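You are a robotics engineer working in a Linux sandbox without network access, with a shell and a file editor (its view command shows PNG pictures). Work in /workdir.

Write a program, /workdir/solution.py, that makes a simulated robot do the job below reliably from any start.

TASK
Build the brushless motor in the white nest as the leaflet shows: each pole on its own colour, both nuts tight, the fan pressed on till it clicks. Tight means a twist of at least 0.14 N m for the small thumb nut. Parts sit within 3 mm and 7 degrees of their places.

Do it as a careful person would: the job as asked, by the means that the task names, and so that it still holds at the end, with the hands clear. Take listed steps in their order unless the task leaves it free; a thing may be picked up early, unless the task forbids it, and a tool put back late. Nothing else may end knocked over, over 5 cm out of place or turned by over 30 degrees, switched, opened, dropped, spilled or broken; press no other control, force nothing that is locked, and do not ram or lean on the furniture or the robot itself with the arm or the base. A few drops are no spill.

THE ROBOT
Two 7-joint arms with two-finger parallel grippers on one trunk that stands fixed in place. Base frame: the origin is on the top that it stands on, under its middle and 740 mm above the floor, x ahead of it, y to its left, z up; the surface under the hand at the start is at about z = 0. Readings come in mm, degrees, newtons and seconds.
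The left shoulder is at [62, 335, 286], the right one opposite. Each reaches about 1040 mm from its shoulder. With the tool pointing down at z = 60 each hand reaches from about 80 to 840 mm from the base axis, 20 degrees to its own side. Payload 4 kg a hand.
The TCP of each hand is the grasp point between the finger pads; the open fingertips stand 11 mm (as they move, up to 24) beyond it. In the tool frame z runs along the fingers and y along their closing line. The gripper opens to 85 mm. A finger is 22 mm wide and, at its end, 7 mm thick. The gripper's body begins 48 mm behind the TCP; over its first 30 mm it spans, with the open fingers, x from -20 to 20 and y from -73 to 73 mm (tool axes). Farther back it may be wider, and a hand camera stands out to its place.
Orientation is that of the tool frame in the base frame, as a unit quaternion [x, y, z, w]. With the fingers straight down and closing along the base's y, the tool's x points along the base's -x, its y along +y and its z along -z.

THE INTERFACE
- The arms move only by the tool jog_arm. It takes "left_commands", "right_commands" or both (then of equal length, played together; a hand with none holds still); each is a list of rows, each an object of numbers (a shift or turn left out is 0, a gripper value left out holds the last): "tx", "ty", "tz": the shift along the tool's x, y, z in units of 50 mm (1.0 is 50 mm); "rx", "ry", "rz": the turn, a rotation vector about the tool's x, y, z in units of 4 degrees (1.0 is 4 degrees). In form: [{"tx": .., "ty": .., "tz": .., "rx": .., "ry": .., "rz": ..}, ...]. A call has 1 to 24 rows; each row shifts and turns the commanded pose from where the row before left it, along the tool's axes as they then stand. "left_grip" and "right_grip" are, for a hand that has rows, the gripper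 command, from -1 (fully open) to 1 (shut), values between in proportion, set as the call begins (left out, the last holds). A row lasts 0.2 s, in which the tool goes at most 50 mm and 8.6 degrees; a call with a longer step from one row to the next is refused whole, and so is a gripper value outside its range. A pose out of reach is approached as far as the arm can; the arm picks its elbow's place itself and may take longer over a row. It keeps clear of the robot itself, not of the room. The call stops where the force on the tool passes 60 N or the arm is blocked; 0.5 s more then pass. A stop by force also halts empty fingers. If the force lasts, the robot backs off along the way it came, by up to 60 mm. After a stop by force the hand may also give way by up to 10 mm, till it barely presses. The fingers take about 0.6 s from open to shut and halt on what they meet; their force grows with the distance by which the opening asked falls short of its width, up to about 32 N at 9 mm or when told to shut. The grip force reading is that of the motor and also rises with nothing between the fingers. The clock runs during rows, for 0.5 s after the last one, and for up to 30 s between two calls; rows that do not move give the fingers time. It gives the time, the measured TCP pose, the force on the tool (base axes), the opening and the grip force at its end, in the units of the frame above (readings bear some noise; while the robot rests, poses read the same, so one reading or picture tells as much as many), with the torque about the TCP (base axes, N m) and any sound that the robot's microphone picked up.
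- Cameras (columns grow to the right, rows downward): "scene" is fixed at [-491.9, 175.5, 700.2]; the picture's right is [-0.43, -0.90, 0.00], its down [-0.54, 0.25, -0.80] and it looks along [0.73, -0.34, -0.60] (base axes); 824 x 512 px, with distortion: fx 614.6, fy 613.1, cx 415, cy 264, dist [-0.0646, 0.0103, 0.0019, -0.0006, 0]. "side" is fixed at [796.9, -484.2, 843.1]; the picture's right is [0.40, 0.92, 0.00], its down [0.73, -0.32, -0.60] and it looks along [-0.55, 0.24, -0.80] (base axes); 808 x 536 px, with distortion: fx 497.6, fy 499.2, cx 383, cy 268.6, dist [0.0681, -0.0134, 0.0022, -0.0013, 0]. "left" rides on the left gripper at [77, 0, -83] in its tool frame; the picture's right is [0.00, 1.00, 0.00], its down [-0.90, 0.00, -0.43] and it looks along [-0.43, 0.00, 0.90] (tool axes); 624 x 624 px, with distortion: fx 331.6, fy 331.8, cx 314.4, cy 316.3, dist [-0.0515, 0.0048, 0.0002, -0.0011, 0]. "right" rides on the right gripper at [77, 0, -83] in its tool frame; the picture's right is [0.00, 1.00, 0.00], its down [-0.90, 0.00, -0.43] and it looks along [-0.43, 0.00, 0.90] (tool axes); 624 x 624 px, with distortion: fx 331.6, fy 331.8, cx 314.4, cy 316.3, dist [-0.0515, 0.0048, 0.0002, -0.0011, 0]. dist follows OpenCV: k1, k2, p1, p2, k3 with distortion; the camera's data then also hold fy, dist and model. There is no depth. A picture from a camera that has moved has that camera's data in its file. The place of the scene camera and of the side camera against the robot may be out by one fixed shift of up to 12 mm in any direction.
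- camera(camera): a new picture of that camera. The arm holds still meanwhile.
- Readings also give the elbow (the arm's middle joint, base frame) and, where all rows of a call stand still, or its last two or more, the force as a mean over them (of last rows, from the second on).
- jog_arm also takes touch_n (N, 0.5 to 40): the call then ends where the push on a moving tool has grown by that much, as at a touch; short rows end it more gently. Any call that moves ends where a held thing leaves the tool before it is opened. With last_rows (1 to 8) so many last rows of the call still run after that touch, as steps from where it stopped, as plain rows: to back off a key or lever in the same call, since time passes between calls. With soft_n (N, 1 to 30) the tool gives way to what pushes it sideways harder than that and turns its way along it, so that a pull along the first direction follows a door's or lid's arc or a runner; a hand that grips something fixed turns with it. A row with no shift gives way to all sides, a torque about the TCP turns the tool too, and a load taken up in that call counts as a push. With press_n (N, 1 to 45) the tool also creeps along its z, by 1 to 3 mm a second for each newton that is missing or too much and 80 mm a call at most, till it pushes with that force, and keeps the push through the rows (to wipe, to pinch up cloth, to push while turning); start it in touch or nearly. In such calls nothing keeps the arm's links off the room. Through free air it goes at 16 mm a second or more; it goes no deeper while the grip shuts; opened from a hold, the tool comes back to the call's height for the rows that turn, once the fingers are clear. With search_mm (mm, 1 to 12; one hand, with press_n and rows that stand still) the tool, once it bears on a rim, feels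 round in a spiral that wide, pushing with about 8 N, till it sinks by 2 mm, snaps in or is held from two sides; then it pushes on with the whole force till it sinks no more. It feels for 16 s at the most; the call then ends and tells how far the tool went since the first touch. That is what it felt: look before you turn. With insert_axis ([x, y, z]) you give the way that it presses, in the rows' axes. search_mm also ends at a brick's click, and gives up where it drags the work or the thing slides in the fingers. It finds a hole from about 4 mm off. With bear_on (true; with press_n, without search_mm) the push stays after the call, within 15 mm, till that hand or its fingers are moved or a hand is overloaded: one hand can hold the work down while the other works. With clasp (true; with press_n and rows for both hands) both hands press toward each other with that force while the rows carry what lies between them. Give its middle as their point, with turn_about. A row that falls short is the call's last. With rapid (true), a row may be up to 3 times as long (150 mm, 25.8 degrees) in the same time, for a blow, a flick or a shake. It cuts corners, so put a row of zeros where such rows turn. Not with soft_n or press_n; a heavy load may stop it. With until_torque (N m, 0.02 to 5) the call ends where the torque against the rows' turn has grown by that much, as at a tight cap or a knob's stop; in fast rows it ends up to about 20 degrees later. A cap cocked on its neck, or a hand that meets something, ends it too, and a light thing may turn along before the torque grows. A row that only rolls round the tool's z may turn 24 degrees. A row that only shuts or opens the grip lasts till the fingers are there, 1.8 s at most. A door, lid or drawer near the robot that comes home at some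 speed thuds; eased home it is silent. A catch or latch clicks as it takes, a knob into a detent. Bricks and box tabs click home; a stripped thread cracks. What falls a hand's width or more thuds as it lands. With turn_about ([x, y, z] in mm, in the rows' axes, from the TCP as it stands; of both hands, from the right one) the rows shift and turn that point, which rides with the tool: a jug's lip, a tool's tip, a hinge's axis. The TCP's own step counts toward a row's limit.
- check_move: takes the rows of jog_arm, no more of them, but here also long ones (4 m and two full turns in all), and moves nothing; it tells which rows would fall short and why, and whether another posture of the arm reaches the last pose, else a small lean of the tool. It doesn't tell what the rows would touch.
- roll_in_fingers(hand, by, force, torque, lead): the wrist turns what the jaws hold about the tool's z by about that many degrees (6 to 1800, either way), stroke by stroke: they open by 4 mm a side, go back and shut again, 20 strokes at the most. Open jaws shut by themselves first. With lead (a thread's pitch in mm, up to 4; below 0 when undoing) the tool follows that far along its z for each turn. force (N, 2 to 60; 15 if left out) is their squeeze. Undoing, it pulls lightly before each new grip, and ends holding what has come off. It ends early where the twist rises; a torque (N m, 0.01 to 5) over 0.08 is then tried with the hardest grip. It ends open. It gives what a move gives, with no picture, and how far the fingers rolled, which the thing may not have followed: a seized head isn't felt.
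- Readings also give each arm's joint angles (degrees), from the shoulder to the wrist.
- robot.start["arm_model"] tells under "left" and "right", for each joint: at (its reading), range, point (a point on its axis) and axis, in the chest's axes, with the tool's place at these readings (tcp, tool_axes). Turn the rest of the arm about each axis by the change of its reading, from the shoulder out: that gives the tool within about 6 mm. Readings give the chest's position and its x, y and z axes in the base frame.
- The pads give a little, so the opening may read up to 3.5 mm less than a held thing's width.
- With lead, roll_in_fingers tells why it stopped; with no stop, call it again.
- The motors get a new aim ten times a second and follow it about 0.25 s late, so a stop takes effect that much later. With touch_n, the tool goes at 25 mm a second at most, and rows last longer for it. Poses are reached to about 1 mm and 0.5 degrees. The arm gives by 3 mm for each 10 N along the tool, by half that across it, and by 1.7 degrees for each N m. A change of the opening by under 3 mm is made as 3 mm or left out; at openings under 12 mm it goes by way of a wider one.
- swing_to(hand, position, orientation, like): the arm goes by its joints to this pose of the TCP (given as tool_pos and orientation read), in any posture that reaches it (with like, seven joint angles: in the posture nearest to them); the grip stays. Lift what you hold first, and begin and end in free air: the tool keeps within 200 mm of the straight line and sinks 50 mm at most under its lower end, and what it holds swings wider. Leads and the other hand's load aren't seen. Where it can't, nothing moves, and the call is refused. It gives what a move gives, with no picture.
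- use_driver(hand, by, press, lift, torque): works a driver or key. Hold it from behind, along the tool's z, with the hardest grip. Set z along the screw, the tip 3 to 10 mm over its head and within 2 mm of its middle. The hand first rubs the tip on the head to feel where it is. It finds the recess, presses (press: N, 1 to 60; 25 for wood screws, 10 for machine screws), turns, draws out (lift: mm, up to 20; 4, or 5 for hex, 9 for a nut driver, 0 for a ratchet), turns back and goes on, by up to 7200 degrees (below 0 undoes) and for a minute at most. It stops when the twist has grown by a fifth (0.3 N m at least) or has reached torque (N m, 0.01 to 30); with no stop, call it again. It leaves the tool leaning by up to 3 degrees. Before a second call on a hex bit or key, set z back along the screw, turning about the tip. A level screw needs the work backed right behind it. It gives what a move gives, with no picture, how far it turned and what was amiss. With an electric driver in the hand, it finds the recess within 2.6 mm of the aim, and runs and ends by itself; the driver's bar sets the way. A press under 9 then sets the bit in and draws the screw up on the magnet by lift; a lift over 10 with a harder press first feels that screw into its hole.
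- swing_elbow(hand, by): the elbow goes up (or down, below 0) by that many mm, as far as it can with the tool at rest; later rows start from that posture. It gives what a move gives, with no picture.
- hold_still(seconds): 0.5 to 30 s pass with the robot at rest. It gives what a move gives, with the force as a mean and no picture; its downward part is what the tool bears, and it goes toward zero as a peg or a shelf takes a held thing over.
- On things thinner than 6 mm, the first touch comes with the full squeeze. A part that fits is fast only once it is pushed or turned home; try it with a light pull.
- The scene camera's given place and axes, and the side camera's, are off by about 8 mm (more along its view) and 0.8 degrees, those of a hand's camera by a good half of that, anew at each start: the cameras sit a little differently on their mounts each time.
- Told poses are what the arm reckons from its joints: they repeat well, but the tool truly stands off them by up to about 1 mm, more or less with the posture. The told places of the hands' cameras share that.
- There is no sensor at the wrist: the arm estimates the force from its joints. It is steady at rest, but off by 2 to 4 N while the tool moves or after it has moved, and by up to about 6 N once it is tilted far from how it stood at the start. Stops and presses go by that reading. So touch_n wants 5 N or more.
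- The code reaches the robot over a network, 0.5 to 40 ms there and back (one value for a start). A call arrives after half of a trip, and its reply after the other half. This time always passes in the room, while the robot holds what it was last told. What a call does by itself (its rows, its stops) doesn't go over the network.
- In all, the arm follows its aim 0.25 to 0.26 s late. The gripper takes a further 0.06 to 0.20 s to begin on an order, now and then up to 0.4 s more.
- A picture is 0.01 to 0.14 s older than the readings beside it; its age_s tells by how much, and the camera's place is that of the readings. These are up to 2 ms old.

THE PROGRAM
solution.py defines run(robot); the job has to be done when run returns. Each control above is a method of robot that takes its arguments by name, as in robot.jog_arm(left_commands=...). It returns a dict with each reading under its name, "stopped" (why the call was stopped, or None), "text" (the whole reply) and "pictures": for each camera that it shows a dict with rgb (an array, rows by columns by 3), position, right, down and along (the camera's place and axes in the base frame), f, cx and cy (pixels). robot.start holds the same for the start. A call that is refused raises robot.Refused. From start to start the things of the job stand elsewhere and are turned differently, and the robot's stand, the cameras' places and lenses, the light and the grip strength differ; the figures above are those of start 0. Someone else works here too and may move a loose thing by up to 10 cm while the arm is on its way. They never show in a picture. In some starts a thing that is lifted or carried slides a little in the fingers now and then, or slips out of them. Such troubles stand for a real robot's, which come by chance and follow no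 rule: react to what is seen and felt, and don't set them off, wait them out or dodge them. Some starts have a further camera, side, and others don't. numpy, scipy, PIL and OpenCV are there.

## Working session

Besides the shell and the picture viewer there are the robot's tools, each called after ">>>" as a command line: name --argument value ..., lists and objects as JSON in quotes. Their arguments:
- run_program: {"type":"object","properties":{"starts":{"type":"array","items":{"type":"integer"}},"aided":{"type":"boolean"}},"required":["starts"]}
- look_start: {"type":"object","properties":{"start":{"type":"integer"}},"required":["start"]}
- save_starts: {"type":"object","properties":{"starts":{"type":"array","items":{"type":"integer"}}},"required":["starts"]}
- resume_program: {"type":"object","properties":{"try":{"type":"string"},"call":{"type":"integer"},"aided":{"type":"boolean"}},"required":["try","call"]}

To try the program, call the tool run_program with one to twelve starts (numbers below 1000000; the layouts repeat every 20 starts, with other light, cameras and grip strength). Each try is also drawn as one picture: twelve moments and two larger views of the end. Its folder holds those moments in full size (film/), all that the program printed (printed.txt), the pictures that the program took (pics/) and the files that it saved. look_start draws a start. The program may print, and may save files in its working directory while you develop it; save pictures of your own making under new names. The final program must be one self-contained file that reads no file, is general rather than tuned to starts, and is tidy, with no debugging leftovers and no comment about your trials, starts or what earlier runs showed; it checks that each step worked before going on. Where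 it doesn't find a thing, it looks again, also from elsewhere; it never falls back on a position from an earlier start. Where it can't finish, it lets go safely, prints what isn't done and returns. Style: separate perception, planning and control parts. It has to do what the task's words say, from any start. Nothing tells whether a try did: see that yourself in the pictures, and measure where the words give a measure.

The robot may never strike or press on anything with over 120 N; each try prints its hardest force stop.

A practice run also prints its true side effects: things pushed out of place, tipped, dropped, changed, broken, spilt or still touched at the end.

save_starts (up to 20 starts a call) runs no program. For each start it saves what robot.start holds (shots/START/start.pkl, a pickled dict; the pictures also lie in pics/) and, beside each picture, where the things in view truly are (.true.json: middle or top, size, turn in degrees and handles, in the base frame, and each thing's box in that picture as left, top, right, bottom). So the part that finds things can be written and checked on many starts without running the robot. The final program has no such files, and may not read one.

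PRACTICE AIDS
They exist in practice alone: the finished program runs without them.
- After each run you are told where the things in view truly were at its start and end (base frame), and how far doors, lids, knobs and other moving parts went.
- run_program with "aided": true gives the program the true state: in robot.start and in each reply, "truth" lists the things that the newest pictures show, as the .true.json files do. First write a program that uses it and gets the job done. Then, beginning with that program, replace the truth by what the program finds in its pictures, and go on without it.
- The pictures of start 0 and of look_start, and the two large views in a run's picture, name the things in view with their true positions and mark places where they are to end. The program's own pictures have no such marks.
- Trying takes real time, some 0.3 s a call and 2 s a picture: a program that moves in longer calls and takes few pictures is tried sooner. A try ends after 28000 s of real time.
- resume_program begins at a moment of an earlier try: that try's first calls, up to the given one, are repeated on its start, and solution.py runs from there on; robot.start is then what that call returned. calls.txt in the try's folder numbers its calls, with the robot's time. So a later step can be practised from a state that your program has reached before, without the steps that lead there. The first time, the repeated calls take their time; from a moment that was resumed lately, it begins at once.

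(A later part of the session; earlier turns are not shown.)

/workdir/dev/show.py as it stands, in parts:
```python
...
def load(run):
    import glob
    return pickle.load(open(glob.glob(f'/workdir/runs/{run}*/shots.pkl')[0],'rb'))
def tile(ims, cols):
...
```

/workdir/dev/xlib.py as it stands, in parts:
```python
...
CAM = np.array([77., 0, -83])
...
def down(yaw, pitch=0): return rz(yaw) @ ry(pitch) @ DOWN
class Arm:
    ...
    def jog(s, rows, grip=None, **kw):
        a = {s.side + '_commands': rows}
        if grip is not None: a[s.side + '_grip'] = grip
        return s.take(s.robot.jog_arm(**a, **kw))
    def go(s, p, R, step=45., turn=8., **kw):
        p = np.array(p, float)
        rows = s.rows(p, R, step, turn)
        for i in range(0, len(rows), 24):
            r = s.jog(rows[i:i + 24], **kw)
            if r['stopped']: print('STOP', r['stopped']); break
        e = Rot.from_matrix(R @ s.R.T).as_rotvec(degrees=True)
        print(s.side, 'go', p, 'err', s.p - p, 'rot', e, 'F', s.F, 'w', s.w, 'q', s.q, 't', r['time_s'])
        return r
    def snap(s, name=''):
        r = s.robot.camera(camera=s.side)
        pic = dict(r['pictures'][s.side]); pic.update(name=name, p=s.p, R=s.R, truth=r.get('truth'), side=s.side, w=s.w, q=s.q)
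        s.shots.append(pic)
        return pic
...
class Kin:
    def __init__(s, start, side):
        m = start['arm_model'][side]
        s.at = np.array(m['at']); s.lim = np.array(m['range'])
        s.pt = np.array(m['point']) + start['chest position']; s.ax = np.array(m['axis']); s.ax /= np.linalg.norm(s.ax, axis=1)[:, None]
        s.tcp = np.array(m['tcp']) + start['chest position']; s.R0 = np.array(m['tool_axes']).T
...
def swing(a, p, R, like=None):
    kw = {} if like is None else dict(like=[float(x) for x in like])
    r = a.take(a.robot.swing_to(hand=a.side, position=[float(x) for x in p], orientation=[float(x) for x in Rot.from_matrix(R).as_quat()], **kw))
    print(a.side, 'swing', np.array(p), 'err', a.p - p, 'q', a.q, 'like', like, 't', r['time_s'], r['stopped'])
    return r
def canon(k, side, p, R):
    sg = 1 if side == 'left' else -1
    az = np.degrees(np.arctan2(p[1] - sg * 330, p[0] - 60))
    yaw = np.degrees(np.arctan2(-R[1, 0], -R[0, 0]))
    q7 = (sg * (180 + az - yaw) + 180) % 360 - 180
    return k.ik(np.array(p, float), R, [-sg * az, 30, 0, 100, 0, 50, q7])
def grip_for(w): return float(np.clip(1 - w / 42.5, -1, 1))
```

View /workdir/tmp/a.png

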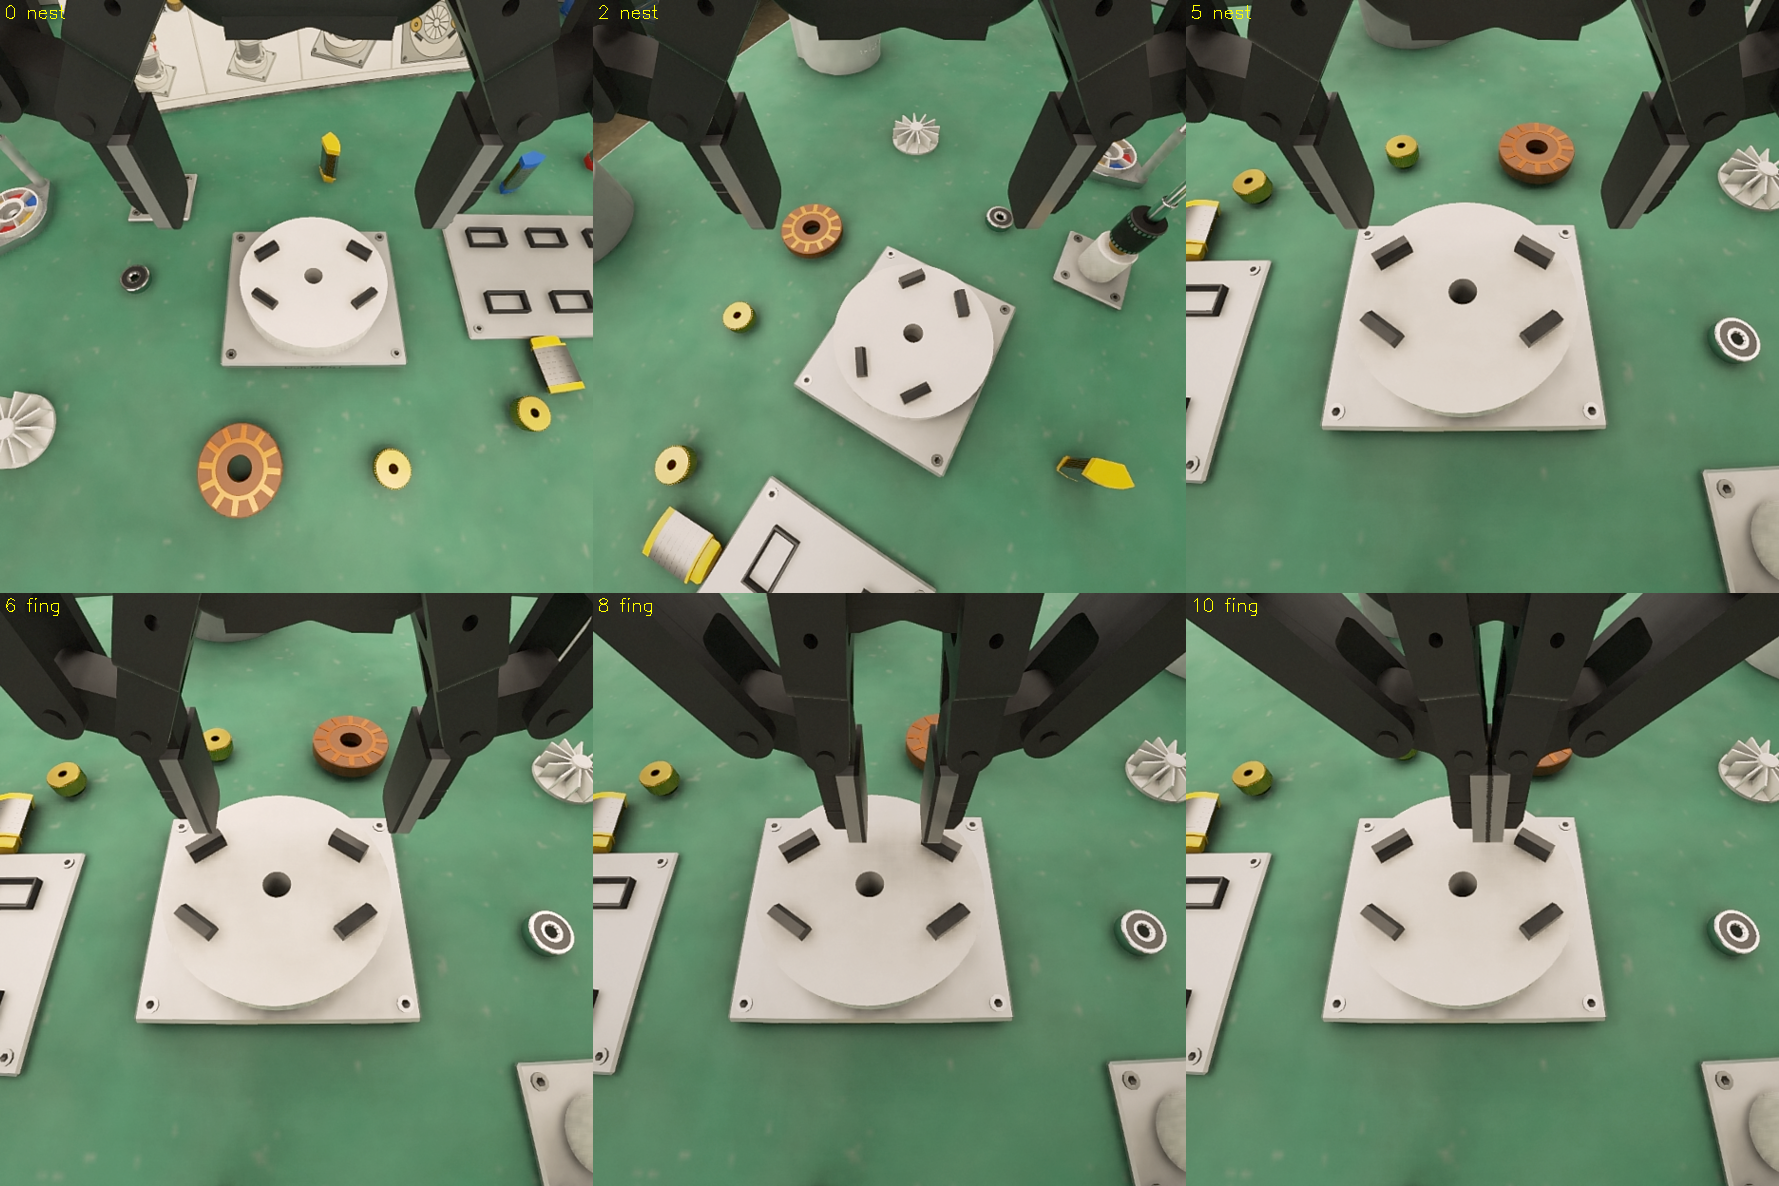

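```bash
cd /workdir/dev; cat > vis.py <<'E'
import numpy as np, cv2, pickle, glob
from scipy.spatial.transform import Rotation as Rot
np.set_printoptions(precision=2, suppress=True, linewidth=160)
A_ = np.radians(25.47)
MOUNT_R = np.array([[0, -np.cos(A_), -np.sin(A_)], [1, 0, 0], [0, -np.sin(A_), np.cos(A_)]])
MOUNT_P = np.array([77., 0, -83])
def rotv(v): return cv2.Rodrigues(np.radians(np.asarray(v, float)))[0]
def rz(d): return rotv([0, 0, d])
class View:
    def __init__(s, pic, corr=None):
        s.pic = pic; s.rgb = pic['rgb']
        s.img = s.rgb.astype(np.float32)
        u, _, vt = np.linalg.svd(np.c_[pic['right'], pic['down'], pic['along']])
        s.R0 = u @ vt; s.p0 = np.array(pic['position'], float)
        s.K = np.array([[pic['f'], 0, pic['cx']], [0, pic['fy'], pic['cy']], [0, 0, 1]]); s.dist = np.array(pic['dist'], float)
        s.toolR = s.R0 @ MOUNT_R.T; s.toolp = s.p0 - s.toolR @ MOUNT_P
        s.set(np.zeros(6) if corr is None else corr)
    def set(s, c):
        s.p = s.p0 + s.toolR @ c[:3]; s.R = s.R0 @ rotv(c[3:6]); return s
    def proj(s, P):
        c = (np.asarray(P, float) - s.p) @ s.R
        x, y = c[..., 0] / c[..., 2], c[..., 1] / c[..., 2]
        k1, k2, p1, p2, k3 = s.dist; r2 = x * x + y * y; g = 1 + r2 * (k1 + r2 * (k2 + r2 * k3))
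        return np.stack([s.K[0, 0] * (x * g + 2 * p1 * x * y + p2 * (r2 + 2 * x * x)) + s.K[0, 2], s.K[1, 1] * (y * g + p1 * (r2 + 2 * y * y) + 2 * p2 * x * y) + s.K[1, 2]], -1)
    def ray(s, uv):
        n = cv2.undistortPointsIter(np.asarray(uv, float).reshape(-1, 1, 2), s.K, s.dist, None, None, (3, 20, 1e-9)).reshape(-1, 2)
        return np.c_[n, np.ones(len(n))] @ s.R.T
    def plane(s, uv, z):
        d = s.ray(uv); return s.p + d * ((z - s.p[2]) / d[:, 2])[:, None]
    def slab(s, o, ex, ey, nx, ny):
        P = np.asarray(o, float) + (np.arange(nx) - nx // 2)[None, :, None] * np.asarray(ex) + (np.arange(ny) - ny // 2)[:, None, None] * np.asarray(ey)
        uv = s.proj(P).astype(np.float32)
        return cv2.remap(s.rgb, uv[..., 0], uv[..., 1], cv2.INTER_CUBIC)
def load(run): return pickle.load(open(glob.glob(f'/workdir/runs/{run}*/shots.pkl')[0], 'rb'))
def tile(ims, cols):
    h = max(i.shape[0] for i in ims); w = max(i.shape[1] for i in ims)
    ims = [cv2.copyMakeBorder(i, 0, h - i.shape[0], 0, w - i.shape[1], 0) for i in ims]
    while len(ims) % cols: ims.append(np.zeros_like(ims[0]))
    return np.vstack([np.hstack(ims[i:i + cols]) for i in range(0, len(ims), cols)])
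def save(ims, cols, name='a'): cv2.imwrite(f'/workdir/tmp/{name}.png', tile(ims, cols)[..., ::-1])
def grid(im, res, step=5, g=0.7, x0=0, y0=0):
    im = (255 * (im / 255.) ** g).astype(np.uint8); h, w = im.shape[:2]; o = im.copy()
    for k in range(-40, 41):
        x = int(round(w // 2 + k * step / res)); y = int(round(h // 2 - k * step / res)); col = (255, 0, 255) if k % 2 == 0 else (0, 255, 255)
        cv2.line(o, (x, 0), (x, h), col, 1); cv2.line(o, (0, y), (w, y), col, 1)
    im = cv2.addWeighted(im, 0.72, o, 0.28, 0)
    for k in range(-40, 41, 2):
        cv2.putText(im, str(k * step + x0), (int(w // 2 + k * step / res) + 2, 12), 0, 0.4, (255, 255, 0), 1); cv2.putText(im, str(k * step + y0), (2, int(h // 2 - k * step / res) - 2), 0, 0.4, (255, 255, 0), 1)
    return im
def hull_edges(v, V, step=2.0):
    """samples on the outline of a convex solid: index pairs, fractions, outward normals"""
    uv = v.proj(V); idx = cv2.convexHull(uv.astype(np.float32), returnPoints=False)[:, 0]
    nxt = np.roll(idx, -1); d = uv[nxt] - uv[idx]; L = np.linalg.norm(d, axis=1); cum = np.r_[0, np.cumsum(L)]
    t = np.arange(step / 2, cum[-1], step); k = np.searchsorted(cum, t, 'right') - 1
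    f = (t - cum[k]) / L[k]; n = np.c_[d[k, 1], -d[k, 0]] / L[k, None]
    if np.sum((uv[idx[k]] - uv.mean(0)) * n) < 0: n = -n
    return idx[k], nxt[k], f, n
def find_edges(v, uv, n, w, chan, minstep=6):
    s = np.arange(-w - 1, w + 1.01, 0.5)
    q = (uv[:, None] + s[None, :, None] * n[:, None]).astype(np.float32)
    prof = cv2.remap(v.img, q[..., 0], q[..., 1], cv2.INTER_CUBIC)
    d = prof[:, 2:] - prof[:, :-2]; s = s[1:-1]
    g = np.linalg.norm(d, axis=2) if chan is None else d @ np.asarray(chan, np.float32)
    k = np.argmax(g[:, 1:-1] * np.exp(-0.5 * (s[1:-1] / w) ** 2), 1) + 1; i = np.arange(len(k))
    for _ in range(2): k = np.clip(k + (g[i, k + 1] > g[i, k]) - (g[i, k - 1] > g[i, k]), 1, len(s) - 2)
    a, b, c = g[i, k - 1], g[i, k], g[i, k + 1]
    off = s[k] + 0.25 * (a - c) / np.minimum(a - 2 * b + c, -1e-3)
    return off, (b > minstep) & (b >= a) & (b >= c)
def fit(x, views, solids, setup=None, widths=(6, 3, 2, 2), prior=None, keep=None, step=2.0):
    """solids(x, view) -> [(vertices, chan)], setup(x) sets the views' corrections"""
    x = np.array(x, float); x0 = x.copy()
    for w in widths:
        if setup: setup(x)
        obs = []
        for v in views:
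            for j, (V, chan) in enumerate(solids(x, v)):
                a, b, f, n = hull_edges(v, V, step); P = V[a] + f[:, None] * (V[b] - V[a]); uv = v.proj(P)
                off, ok = find_edges(v, uv, n, w, chan)
                if keep: ok &= keep(v, j, P, uv, n)
                obs.append((v, j, a[ok], b[ok], f[ok], n[ok], (uv + off[:, None] * n)[ok]))
        def res(x):
            if setup: setup(x)
            S = {id(v): solids(x, v) for v in views}; out = []
            for v, j, a, b, f, n, e in obs:
                V = S[id(v)][j][0]; out.append(np.sum((v.proj(V[a] + f[:, None] * (V[b] - V[a])) - e) * n, 1))
            return np.concatenate(out)
        r = res(x); J = np.array([(res(x + 0.01 * e) - r) / 0.01 for e in np.eye(len(x))]).T
        Pw = np.diag(1 / np.array(prior if prior is not None else np.full(len(x), 30.)) ** 2)
        d = np.zeros(len(x))
        for sc in (w / 2, w / 3, w / 4, 0.4, 0.3, 0.3):
            W = 1 / (1 + ((r + J @ d) / max(sc, 0.3)) ** 2) ** 1.5
            d = -np.linalg.solve(J.T @ (W[:, None] * J) + Pw, J.T @ (W * r) + Pw @ (x - x0))
        x = x + d
    r = res(x)
    return x, r, obs
def overlay(v, solids, c, size, sc, obs=None, g=0.7):
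    u = np.round(v.proj(np.array(c, float)) - size // 2).astype(int)
    im = cv2.warpAffine(v.rgb, np.array([[sc, 0, -sc * u[0]], [0, sc, -sc * u[1]]], float), (int(size * sc),) * 2, flags=cv2.INTER_CUBIC)
    im = (255 * (im / 255.) ** g).astype(np.uint8)
    for V, _ in solids:
        a, b, f, n = hull_edges(v, V, 1.5); q = (v.proj(V[a] + f[:, None] * (V[b] - V[a])) - u) * sc
        for p in q: cv2.circle(im, tuple(np.round(p * 16).astype(int)), 10, (255, 0, 255), -1, cv2.LINE_AA, 4)
    return im
def circ(r, z, c=(0, 0), n=64):
    a = np.arange(n) * 2 * np.pi / n
    return np.c_[c[0] + r * np.cos(a), c[1] + r * np.sin(a), np.full(n, float(z))]
def cyl(r, z0, z1, c=(0, 0)): return np.r_[circ(r, z0, c), circ(r, z1, c)]
DARK = np.array([1, 1, 1]) / 3
E
cat > c1.py <<'E'
from vis import *
from scipy.optimize import least_squares
S=load('006')
# rough calibration from block centroids
for side in('left','right'):
    V=[View(p) for p in S if p['side']==side and p['name']=='nest']
    obs=[]
    for v in V:
        g=v.img.mean(2); m=(g<100)&(np.abs(v.img[...,1]-v.img[...,0])<15)
        n,lab,st,ce=cv2.connectedComponentsWithStats(m.astype(np.uint8))
        for i in range(1,n):
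            if 60<st[i,4]<900:
                P=v.plane(ce[i],27)[0]; d=P[:2]-[275,55]
                if abs(abs(d[0])-18)<11 and abs(abs(d[1])-30)<11: obs.append((v,np.sign(d),ce[i]))
    def res(x):
        return np.concatenate([v.set(x[:6]).proj(np.r_[x[6:8],x[8]]+rz(x[9])@np.r_[s*x[10:12],0])-e for v,s,e in obs])
    o=least_squares(res,[0,0,0,0,0,0,275,55,27,0,18,30],loss='soft_l1',f_scale=0.5); print(side,len(obs),o.x,np.median(np.abs(o.fun)))
    v=V[5].set(o.x[:6])
    if side=='left': ims=[grid(v.slab([o.x[6],o.x[7],z],[0.15,0,0],[0,-0.15,0],800,800),0.15) for z in (o.x[8]-3,6)]
save(ims,2)
E
python3 c1.py
```

```text
left 7 [ -3.92   5.31  94.92  -0.06  -0.86   2.02 271.65  51.45 -50.54  -1.93  11.08  29.11] 0.006989443822916996
right 16 [  2.65  -0.43  -2.2   -0.62   0.59   0.54 290.67  50.59  30.32  -0.88  -6.17  30.51] 0.3610880365362732
```

View /workdir/tmp/a.png

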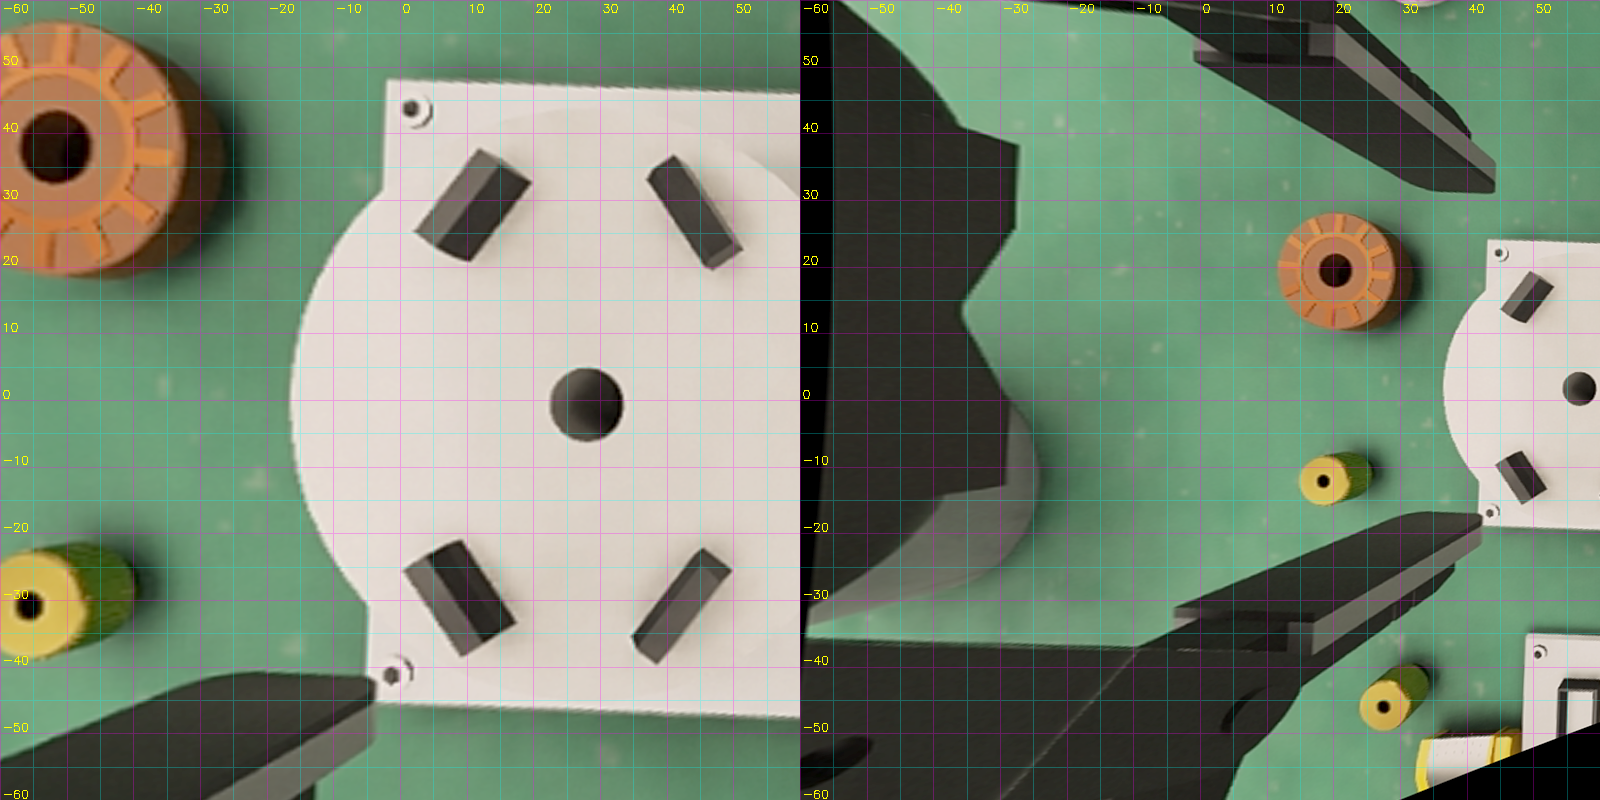

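```bash
cd /workdir/dev; cat > c1.py <<'E'
from vis import *
from scipy.optimize import least_squares
S=load('006')
def block(g):
    cx,cy,ang,L,t,h,ch,cv,z=g
    # profile across the block: inner face at 0 (towards the flange), outwards t
    prof=np.array([[0,0],[t,0],[t,h],[ch,h],[0,h-cv]])
    out=[]
    for sx in(1,-1):
        for sy in(1,-1):
            n=np.array([np.cos(np.radians(ang)),np.sin(np.radians(ang))]); e=np.array([-n[1],n[0]])
            P=np.array([np.r_[(np.array([cx,cy])+n*a+e*l)*[sx,sy],z+b] for a,b in prof for l in(-L/2,L/2)]); out.append(P)
    return out
for side in('left','right'):
    V=[View(p) for p in S if p['side']==side and p['name']=='nest']
    obs=[]
    for v in V:
        g=v.img.mean(2); m=(g<100)&(np.abs(v.img[...,1]-v.img[...,0])<15)
        n,lab,st,ce=cv2.connectedComponentsWithStats(m.astype(np.uint8))
        for i in range(1,n):
            if 60<st[i,4]<900:
                P=v.plane(ce[i],32)[0]; d=P[:2]-[300,50]
                if abs(abs(d[0])-18)<11 and abs(abs(d[1])-30)<11: obs.append((v,np.sign(d),ce[i]))
    def res(x):
        return np.concatenate([v.set(x[:6]).proj(np.r_[x[6:8],x[8]]+rz(x[9])@np.r_[s*x[10:12],0])-e for v,s,e in obs])
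    o=least_squares(res,[0,0,0,0,0,0,300,50,32,0,18,30],loss='soft_l1',f_scale=0.5); print(side,len(obs),o.x,np.median(np.abs(o.fun)))
    x=np.r_[o.x[:8],o.x[9],o.x[10]-2.4,o.x[11]-1.7,35,14,5,6,2,3,o.x[8]-3, 48,55,6,49.5,0]
    def setup(x):
        for v in V: v.set(x[:6])
    def solids(x,v):
        R=rz(x[8]); t=np.r_[x[6:8],0]
        pl=np.array([[a*x[18],b*x[19],z] for a in(1,-1) for b in(1,-1) for z in(x[22],x[20])])
        return [(B@R.T+t,DARK) for B in block(x[9:18])]+[(pl@R.T+t,[-1,0,0]),(circ(x[21],x[17])+t,[-1,0,0])]
    x,r,ob=fit(x,V,solids,setup,widths=(6,4,3,2,2,2))
    print(x, len(r), np.median(np.abs(r)))
    for v in V: print('%.2f'%np.median(np.abs(np.concatenate([np.sum((v.proj(solids(x,v)[j][0][a]*(1-f[:,None])+solids(x,v)[j][0][b]*f[:,None])-e)*n,1) for vv,j,a,b,f,n,e in ob if vv is v and j<4]))),end=' ')
    print()
    if side=='left': ims=[overlay(V[i],solids(x,V[i]),[300,50,20],s,800/s) for i,s in((1,230),(5,320))]
save(ims,2)
E
python3 c1.py
```

```text
left 35 [ -1.3    2.24   1.93   0.     0.26  -0.19 300.12  50.89  36.52   0.51  16.88  30.09] 0.18704118645558765
[ -1.05   2.56   2.1    0.05   0.17  -0.1  300.11  50.78   0.42  14.57  28.48  35.71  15.86   5.87   6.04   2.     1.88  32.8   50.28  58.83   0.25  47.07
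   0.4 ] 4364 0.15928284540560894
0.14 0.12 0.14 0.12 0.13 0.12 0.15 0.47 0.09 
right 35 [  0.78  -0.09  -4.13  -0.24   0.54  -0.21 301.45  51.04  33.88   0.16  16.81  30.25] 0.40032714323193375
[  0.07   0.26  -4.54  -0.07   0.41  -0.17 301.15  51.03   0.17  14.6   28.5   35.7   15.86   5.87   5.76   1.96   1.88  32.34  50.23  58.2    2.41  47.1
   0.56] 4149 0.21033763912292736
0.15 0.10 0.18 0.29 0.10 0.12 0.20 0.69 0.15 
```

View /workdir/tmp/a.png

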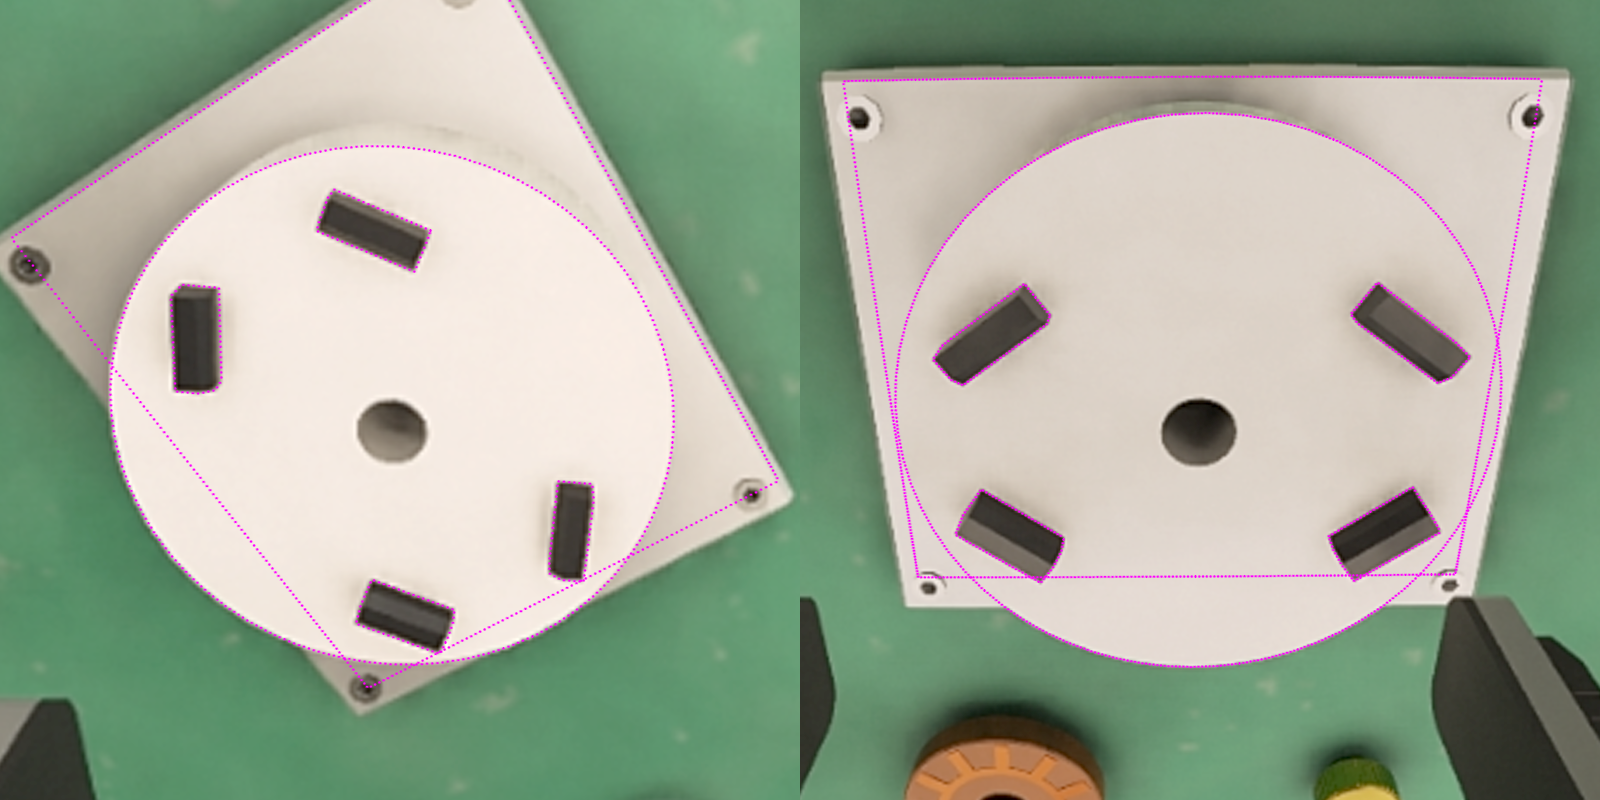

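```bash
cd /workdir/dev; cat >> vis.py <<'E'
def block(g=(14.6,28.5,35.7,15.9,5.9,6,2,1.9,32)):
    cx,cy,ang,L,t,h,ch,cv,z=g
    prof=np.array([[0,0],[t,0],[t,h],[ch,h],[0,h-cv]]); out=[]
    for sx in(1,-1):
        for sy in(1,-1):
            n=np.array([np.cos(np.radians(ang)),np.sin(np.radians(ang))]); e=np.array([-n[1],n[0]])
            out.append(np.array([np.r_[(np.array([cx,cy])+n*a+e*l)*[sx,sy],z+b] for a,b in prof for l in(-L/2,L/2)]))
    return out
def box(x0,x1,y0,y1,z0,z1): return np.array([[x,y,z] for x in(x0,x1) for y in(y0,y1) for z in(z0,z1)],float)
E
cat > c2.py <<'E'
from vis import *
S=load('006')
C={}
for side,c0 in(('left',[-1,2.5,2,0,0,0]),('right',[0,0,-4.5,0,0.4,0])):
    V=[View(p) for p in S if p['side']==side and p['name']=='nest'][:7]
    x=np.r_[c0,300.5,51,0.3,53,60,6,0,47]
    def setup(x):
        for v in V: v.set(x[:6])
    def solids(x,v):
        R=rz(x[8]); t=np.r_[x[6:8],0]
        return [(B@R.T+t,DARK) for B in block()]+[(box(-x[9],x[9],-x[10],x[10],x[12],x[11])@R.T+t,[-1,0,0]),(circ(x[13],32)+t,[-1,0,0])]
    x,r,ob=fit(x,V,solids,setup,widths=(8,6,4,3,2,2,2))
    print(side,x, len(r), np.median(np.abs(r))); C[side]=x[:6]
    # fingers
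    F=[View(p,x[:6]) for p in S if p['side']==side and p['name']=='fing']
    if side=='left': ims=[]
    for v in (F[2],F[4]):
        R,p=v.toolR,v.toolp
        ims.append(grid(v.slab(p+R@[11,0,10],R@[0,0.1,0],R@[0,0,-0.1],440,500),0.1,g=0.5))
pickle.dump(C,open('/workdir/tmp/corr14.pkl','wb'))
save(ims,4)
E
python3 c2.py
```

```text
left [ -0.85   3.69   2.85  -0.01  -0.2    0.63 300.05  50.46  -0.44  52.12  59.57   7.95   7.56  47.13] 4725 0.19008855624499327
right [ -0.63 -10.14  -4.53  -0.01   3.75  -7.31 302.29  53.93   8.05  52.16  58.73  10.09   8.66  47.19] 4520 0.19089875460957467
```

View /workdir/tmp/a.png

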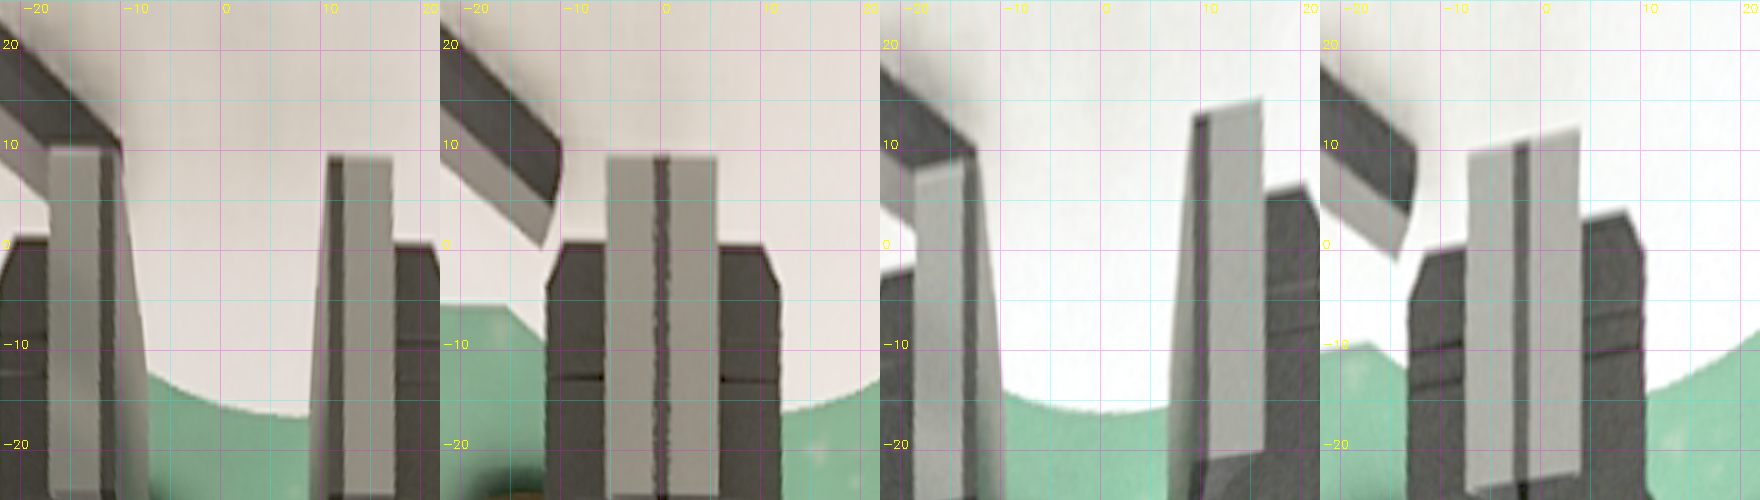

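```bash
cd /workdir; sed -i 's/\[:7\]$/[:9]/' dev/c2.py; python3 dev/c2.py; python3 - <<'E'
s=open('/workdir/dev/xlib.py').read()
s=s.replace("        print(s.side, 'go'","        log(s.side, 'go'").replace("    print(a.side, 'swing'","    log(a.side, 'swing'")
s=s.replace("DOWN = ","def log(*a):\n    with open('log.txt', 'a') as f: print(*a, file=f)\nDOWN = ",1)
open('/workdir/dev/xlib.py','w').write(s)
E
cat > solution.py <<'E'
import sys, os
sys.path.insert(0, '/workdir/dev')
from xlib import *
def run(robot):
    A = {s: Arm(robot, s) for s in ('left', 'right')}
    K = {s: Kin(robot.start, s) for s in A}
    L, Rr = A['left'], A['right']
    def sw(s, p, R): swing(A[s], np.array(p, float), R, canon(K[s], s, p, R))
    def vw(s, t, yaw, pitch, dist, name):
        R = down(yaw, pitch)
        p = np.array(t, float) - R @ (CAM + dist * np.array([-0.431, 0, 0.902]))
        sw(s, p, R); A[s].snap(name)
    sw('left', [380, 180, 300], down(180))
    sw('right', [380, -200, 300], down(90, -40))
    vw('right', [380, 180, 380], 90, -64, 380, 'grip')
    L.jog([{}] * 4, grip=grip_for(12)); L.go([380, 100, 300], down(180))
    vw('right', [380, 100, 290], 90, -64, 170, 'tip')
    sw('left', [380, 180, 300], down(90))
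    vw('right', [380, 180, 380], 90, -64, 380, 'grip')
    L.jog([{}] * 4, grip=-1); Rr.snap('grip')
    sw('right', [350, -250, 250], down(90))
    vw('right', [188, -247, 5], -130, 20, 170, 'rear')
    sw('right', [300, -150, 250], down(180))
    vw('right', [188, -247, 5], -130, -10, 170, 'rear')
    sw('right', [350, -250, 250], down(180))
    sw('left', [330, 180, 250], down(180))
    vw('left', [208, 236, 8], 150, 25, 150, 'fan')
    sw('left', [330, 180, 250], down(180))
    sw('left', [400, 250, 250], down(-90))
    vw('left', [395, 175, 60], -90, -35, 170, 'rotor')
    pickle.dump(Rr.shots + L.shots, open('shots.pkl', 'wb'))
E
```

```text
left [ -0.9    2.9    2.67   0.04   0.06   0.05 300.1   50.67   0.21  52.15  58.79   9.86   7.69  47.15] 5981 0.1843635322190296
right [ -0.12   0.36  -4.44  -0.     0.38  -0.12 301.13  50.99   0.1   52.06  58.65  10.08   8.39  47.13] 5688 0.20906566269686933
```

>>> run_program --starts '[14]' --aided true

```text
start 14: the program crashed; ended at 39 s after 15 calls; force stops 0; side effects: none; picture: runs/007_start14/film.png
truly, at the start (base frame, mm): front flange middle [375.0, 300.0, 36.0], turned -21.0 degrees; red stator pole middle [313.0, -338.0, 18.0], turned 81.0 degrees; yellow stator pole middle [420.0, 32.0, 18.0], turned -75.0 degrees; blue stator pole middle [277.0, -284.0, 18.0], turned 29.0 degrees; red stator pole middle [439.0, -225.0, 18.0], turned -102.0 degrees; yellow stator pole middle [247.0, -109.0, 6.0], turned 5.0 degrees; blue stator pole middle [404.0, -129.0, 18.0], turned -155.0 degrees; magnet rotor middle [395.0, 175.0, 56.0], turned -90.0 degrees; connection ring middle [190.0, 93.0, 6.0], turned -4.0 degrees; stator housing middle [365.0, 456.0, 24.0], turned -3.0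 degrees; rear bearing middle [314.0, 181.0, 4.0], turned 28.0 degrees; rear flange middle [188.0, -247.0, 5.0], turned 1.0 degrees; small thumb nut middle [189.0, 8.0, 7.0], turned 4.0 degrees; small thumb nut middle [216.0, -82.0, 7.0], turned 51.0 degrees; cooling fan middle [208.0, 236.0, 8.0], turned 4.0 degrees; leaflet middle [638.0, 73.0, 133.0], turned -77.0 degrees
truly, at the end (base frame, mm): front flange middle [375.0, 300.0, 36.0], turned -21.0 degrees; red stator pole middle [313.0, -338.0, 18.0], turned 81.0 degrees; yellow stator pole middle [420.0, 32.0, 18.0], turned -75.0 degrees; blue stator pole middle [277.0, -284.0, 18.0], turned 29.0 degrees; red stator pole middle [439.0, -225.0, 18.0], turned -102.0 degrees; yellow stator pole middle [247.0, -109.0, 6.0], turned 5.0 degrees; blue stator pole middle [404.0, -129.0, 18.0], turned -155.0 degrees; magnet rotor middle [395.0, 175.0, 56.0], turned -90.0 degrees; connection ring middle [190.0, 93.0, 6.0], turned -4.0 degrees; stator housing middle [365.0, 456.0, 24.0], turned -3.0 degrees; rear bearing middle [314.0, 181.0, 4.0], turned 28.0 degrees; rear flange middle [188.0, -247.0, 5.0], turned 1.0 degrees; small thumb nut middle [189.0, 8.0, 7.0], turned 4.0 degrees; small thumb nut middle [216.0, -82.0, 7.0], turned 51.0 degrees; cooling fan middle [208.0, 236.0, 8.0], turned 4.0 degrees; leaflet middle [638.0, 73.0, 133.0], turned -77.0 degrees
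Traceback (most recent call last):
  File "solution.py", line 22, in run
    vw('right', [188, -247, 5], -130, 20, 170, 'rear')
    ~~^^^^^^^^^^^^^^^^^^^^^^^^^^^^^^^^^^^^^^^^^^^^^^^^
  File "solution.py", line 12, in vw
    sw(s, p, R); A[s].snap(name)
    ~~^^^^^^^^^
  File "solution.py", line 8, in sw
    def sw(s, p, R): swing(A[s], np.array(p, float), R, canon(K[s], s, p, R))
                     ~~~~~^^^^^^^^^^^^^^^^^^^^^^^^^^^^^^^^^^^^^^^^^^^^^^^^^^^
  File "/workdir/dev/xlib.py", line 83, in swing
    r = a.take(a.robot.swing_to(hand=a.side, position=[float(x) for x in p], orientation=[float(x) for x in Rot.from_matrix(R).as_quat()], **kw))
               ~~~~~~~~~~~~~~~~^^^^^^^^^^^^^^^^^^^^^^^^^^^^^^^^^^^^^^^^^^^^^^^^^^^^^^^^^^^^^^^^^^^^^^^^^^^^^^^^^^^^^^^^^^^^^^^^^^^^^^^^^^^^^^^^^
Refused: it found no way there; nothing moved
```

```bash
cd /workdir; cut -c1-150 runs/007*/log.txt | awk '{$1=$1};1' | cut -c1-70; cd dev; python3 - <<'E'
from vis import *
S=load('007'); C=pickle.load(open('/workdir/tmp/corr14.pkl','rb'))
V=[View(p,C[p['side']]) for p in S]
ims=[grid(V[0].slab([380,180,400],[0.5,0,0],[0,0,-0.5],560,640),0.5,10,0.5,y0=100),grid(V[1].slab([380,94,300],[0.12,0,0],[0,0,-0.12],400,640),0.12,5,0.5),grid(V[2].slab([380,180,380],[0.4,0,0],[0,0,-0.4],420,640),0.4,10,0.5,y0=80),grid(V[3].slab([380,180,380],[0.4,0,0],[0,0,-0.4],420,640),0.4,10,0.5,y0=80)]
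save(ims,4)
E
```

```text
left swing [380. 180. 300.] err [-0.1 0.5 -0.6] q [ 25.5 7.2 0.5 100.3
right swing [ 380. -200. 300.] err [0. 0.3 0.2] q [-10.2 8.1 2.3 113.6
right swing [380. -91.51 415.87] err [-0.4 0.01 0.33] q [ -8.7 6.4 -1.
left go [380. 100. 300.] err [-0.6 -0.6 0.5] rot [ 0.34 0.34 -0. ] F [
right swing [380. 38.41 324.19] err [ 0.4 0.29 -0.19] q [ 14.4 16.5 -1
left swing [380. 180. 300.] err [ 0.3 -0.3 0.3] q [ 22.4 7.3 -2.7 100.
right swing [380. -91.51 415.87] err [0.3 0.31 0.23] q [ -5. 6.3 2.4 1
right swing [ 350. -250. 250.] err [0.3 0. 0.2] q [ 11.4 3.3 -3.8 114.Traceback (most recent call last):
  File "<stdin>", line 2, in <module>
  File "/workdir/dev/vis.py", line 34, in load
    def load(run): return pickle.load(open(glob.glob(f'/workdir/runs/{run}*/shots.pkl')[0], 'rb'))
                                           ~~~~~~~~~~~~~~~~~~~~~~~~~~~~~~~~~~~~~~~~~~~~^^^
IndexError: list index out of range
```

View /workdir/tmp/a.png

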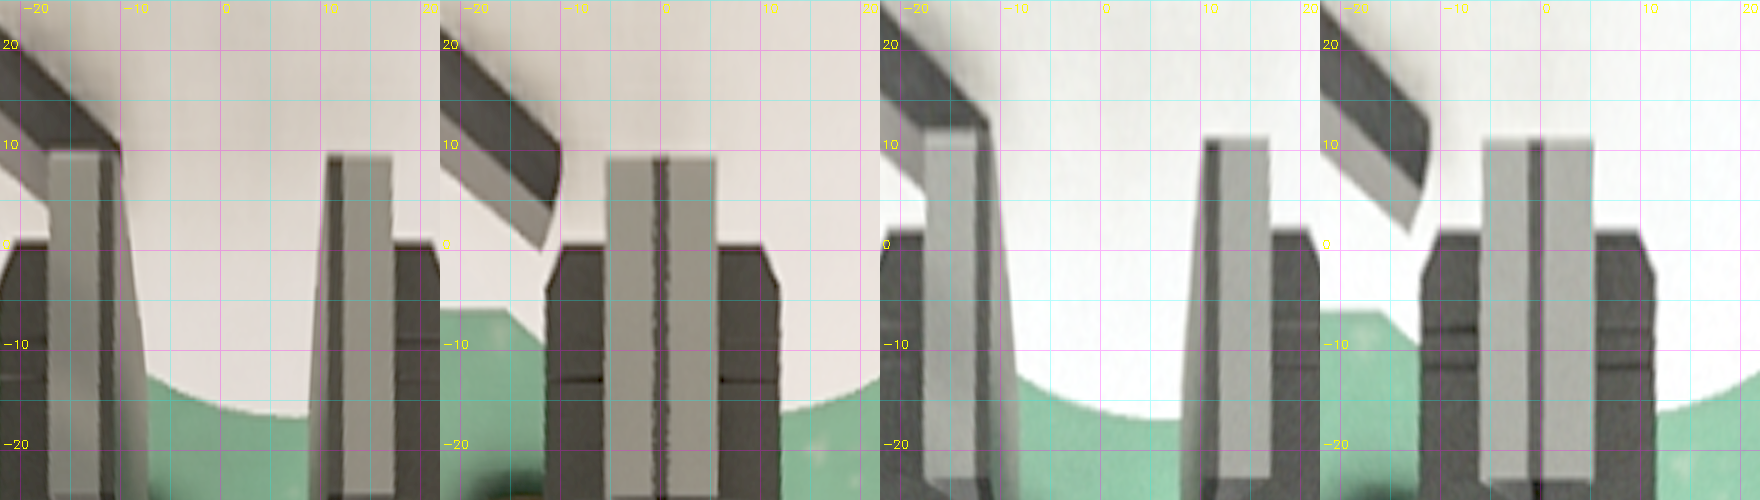

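```bash
cd /workdir/dev; cat >> vis.py <<'E'
def loadpics(run):
    import json, os
    out = []
    for f in sorted(glob.glob(f'/workdir/runs/{run}*/pics/*.png')):
        b = os.path.basename(f)[:-4]; n, side = b.split('_')
        if int(n) == 0 or side not in ('left', 'right'): continue
        d = json.load(open(f[:-4] + '.json')); d.update(rgb=cv2.imread(f)[..., ::-1].copy(), side=side, name=b); out.append(d)
    return out
E
python3 - <<'E'
from vis import *
S=loadpics('007'); C=pickle.load(open('/workdir/tmp/corr14.pkl','rb'))
V=[View(p,C[p['side']]) for p in S]
ims=[grid(V[0].slab([380,180,400],[0.5,0,0],[0,0,-0.5],520,640),0.5,10,0.5,y0=100),grid(V[1].slab([380,94,300],[0.12,0,0],[0,0,-0.12],400,640),0.12,5,0.5),grid(V[2].slab([380,180,380],[0.4,0,0],[0,0,-0.4],420,640),0.4,10,0.5,y0=80),grid(V[3].slab([380,180,380],[0.4,0,0],[0,0,-0.4],420,640),0.4,10,0.5,y0=80)]
cv2.imwrite('/workdir/tmp/a.png',np.hstack(ims)[...,::-1])
E
```

```text
(no output)
```

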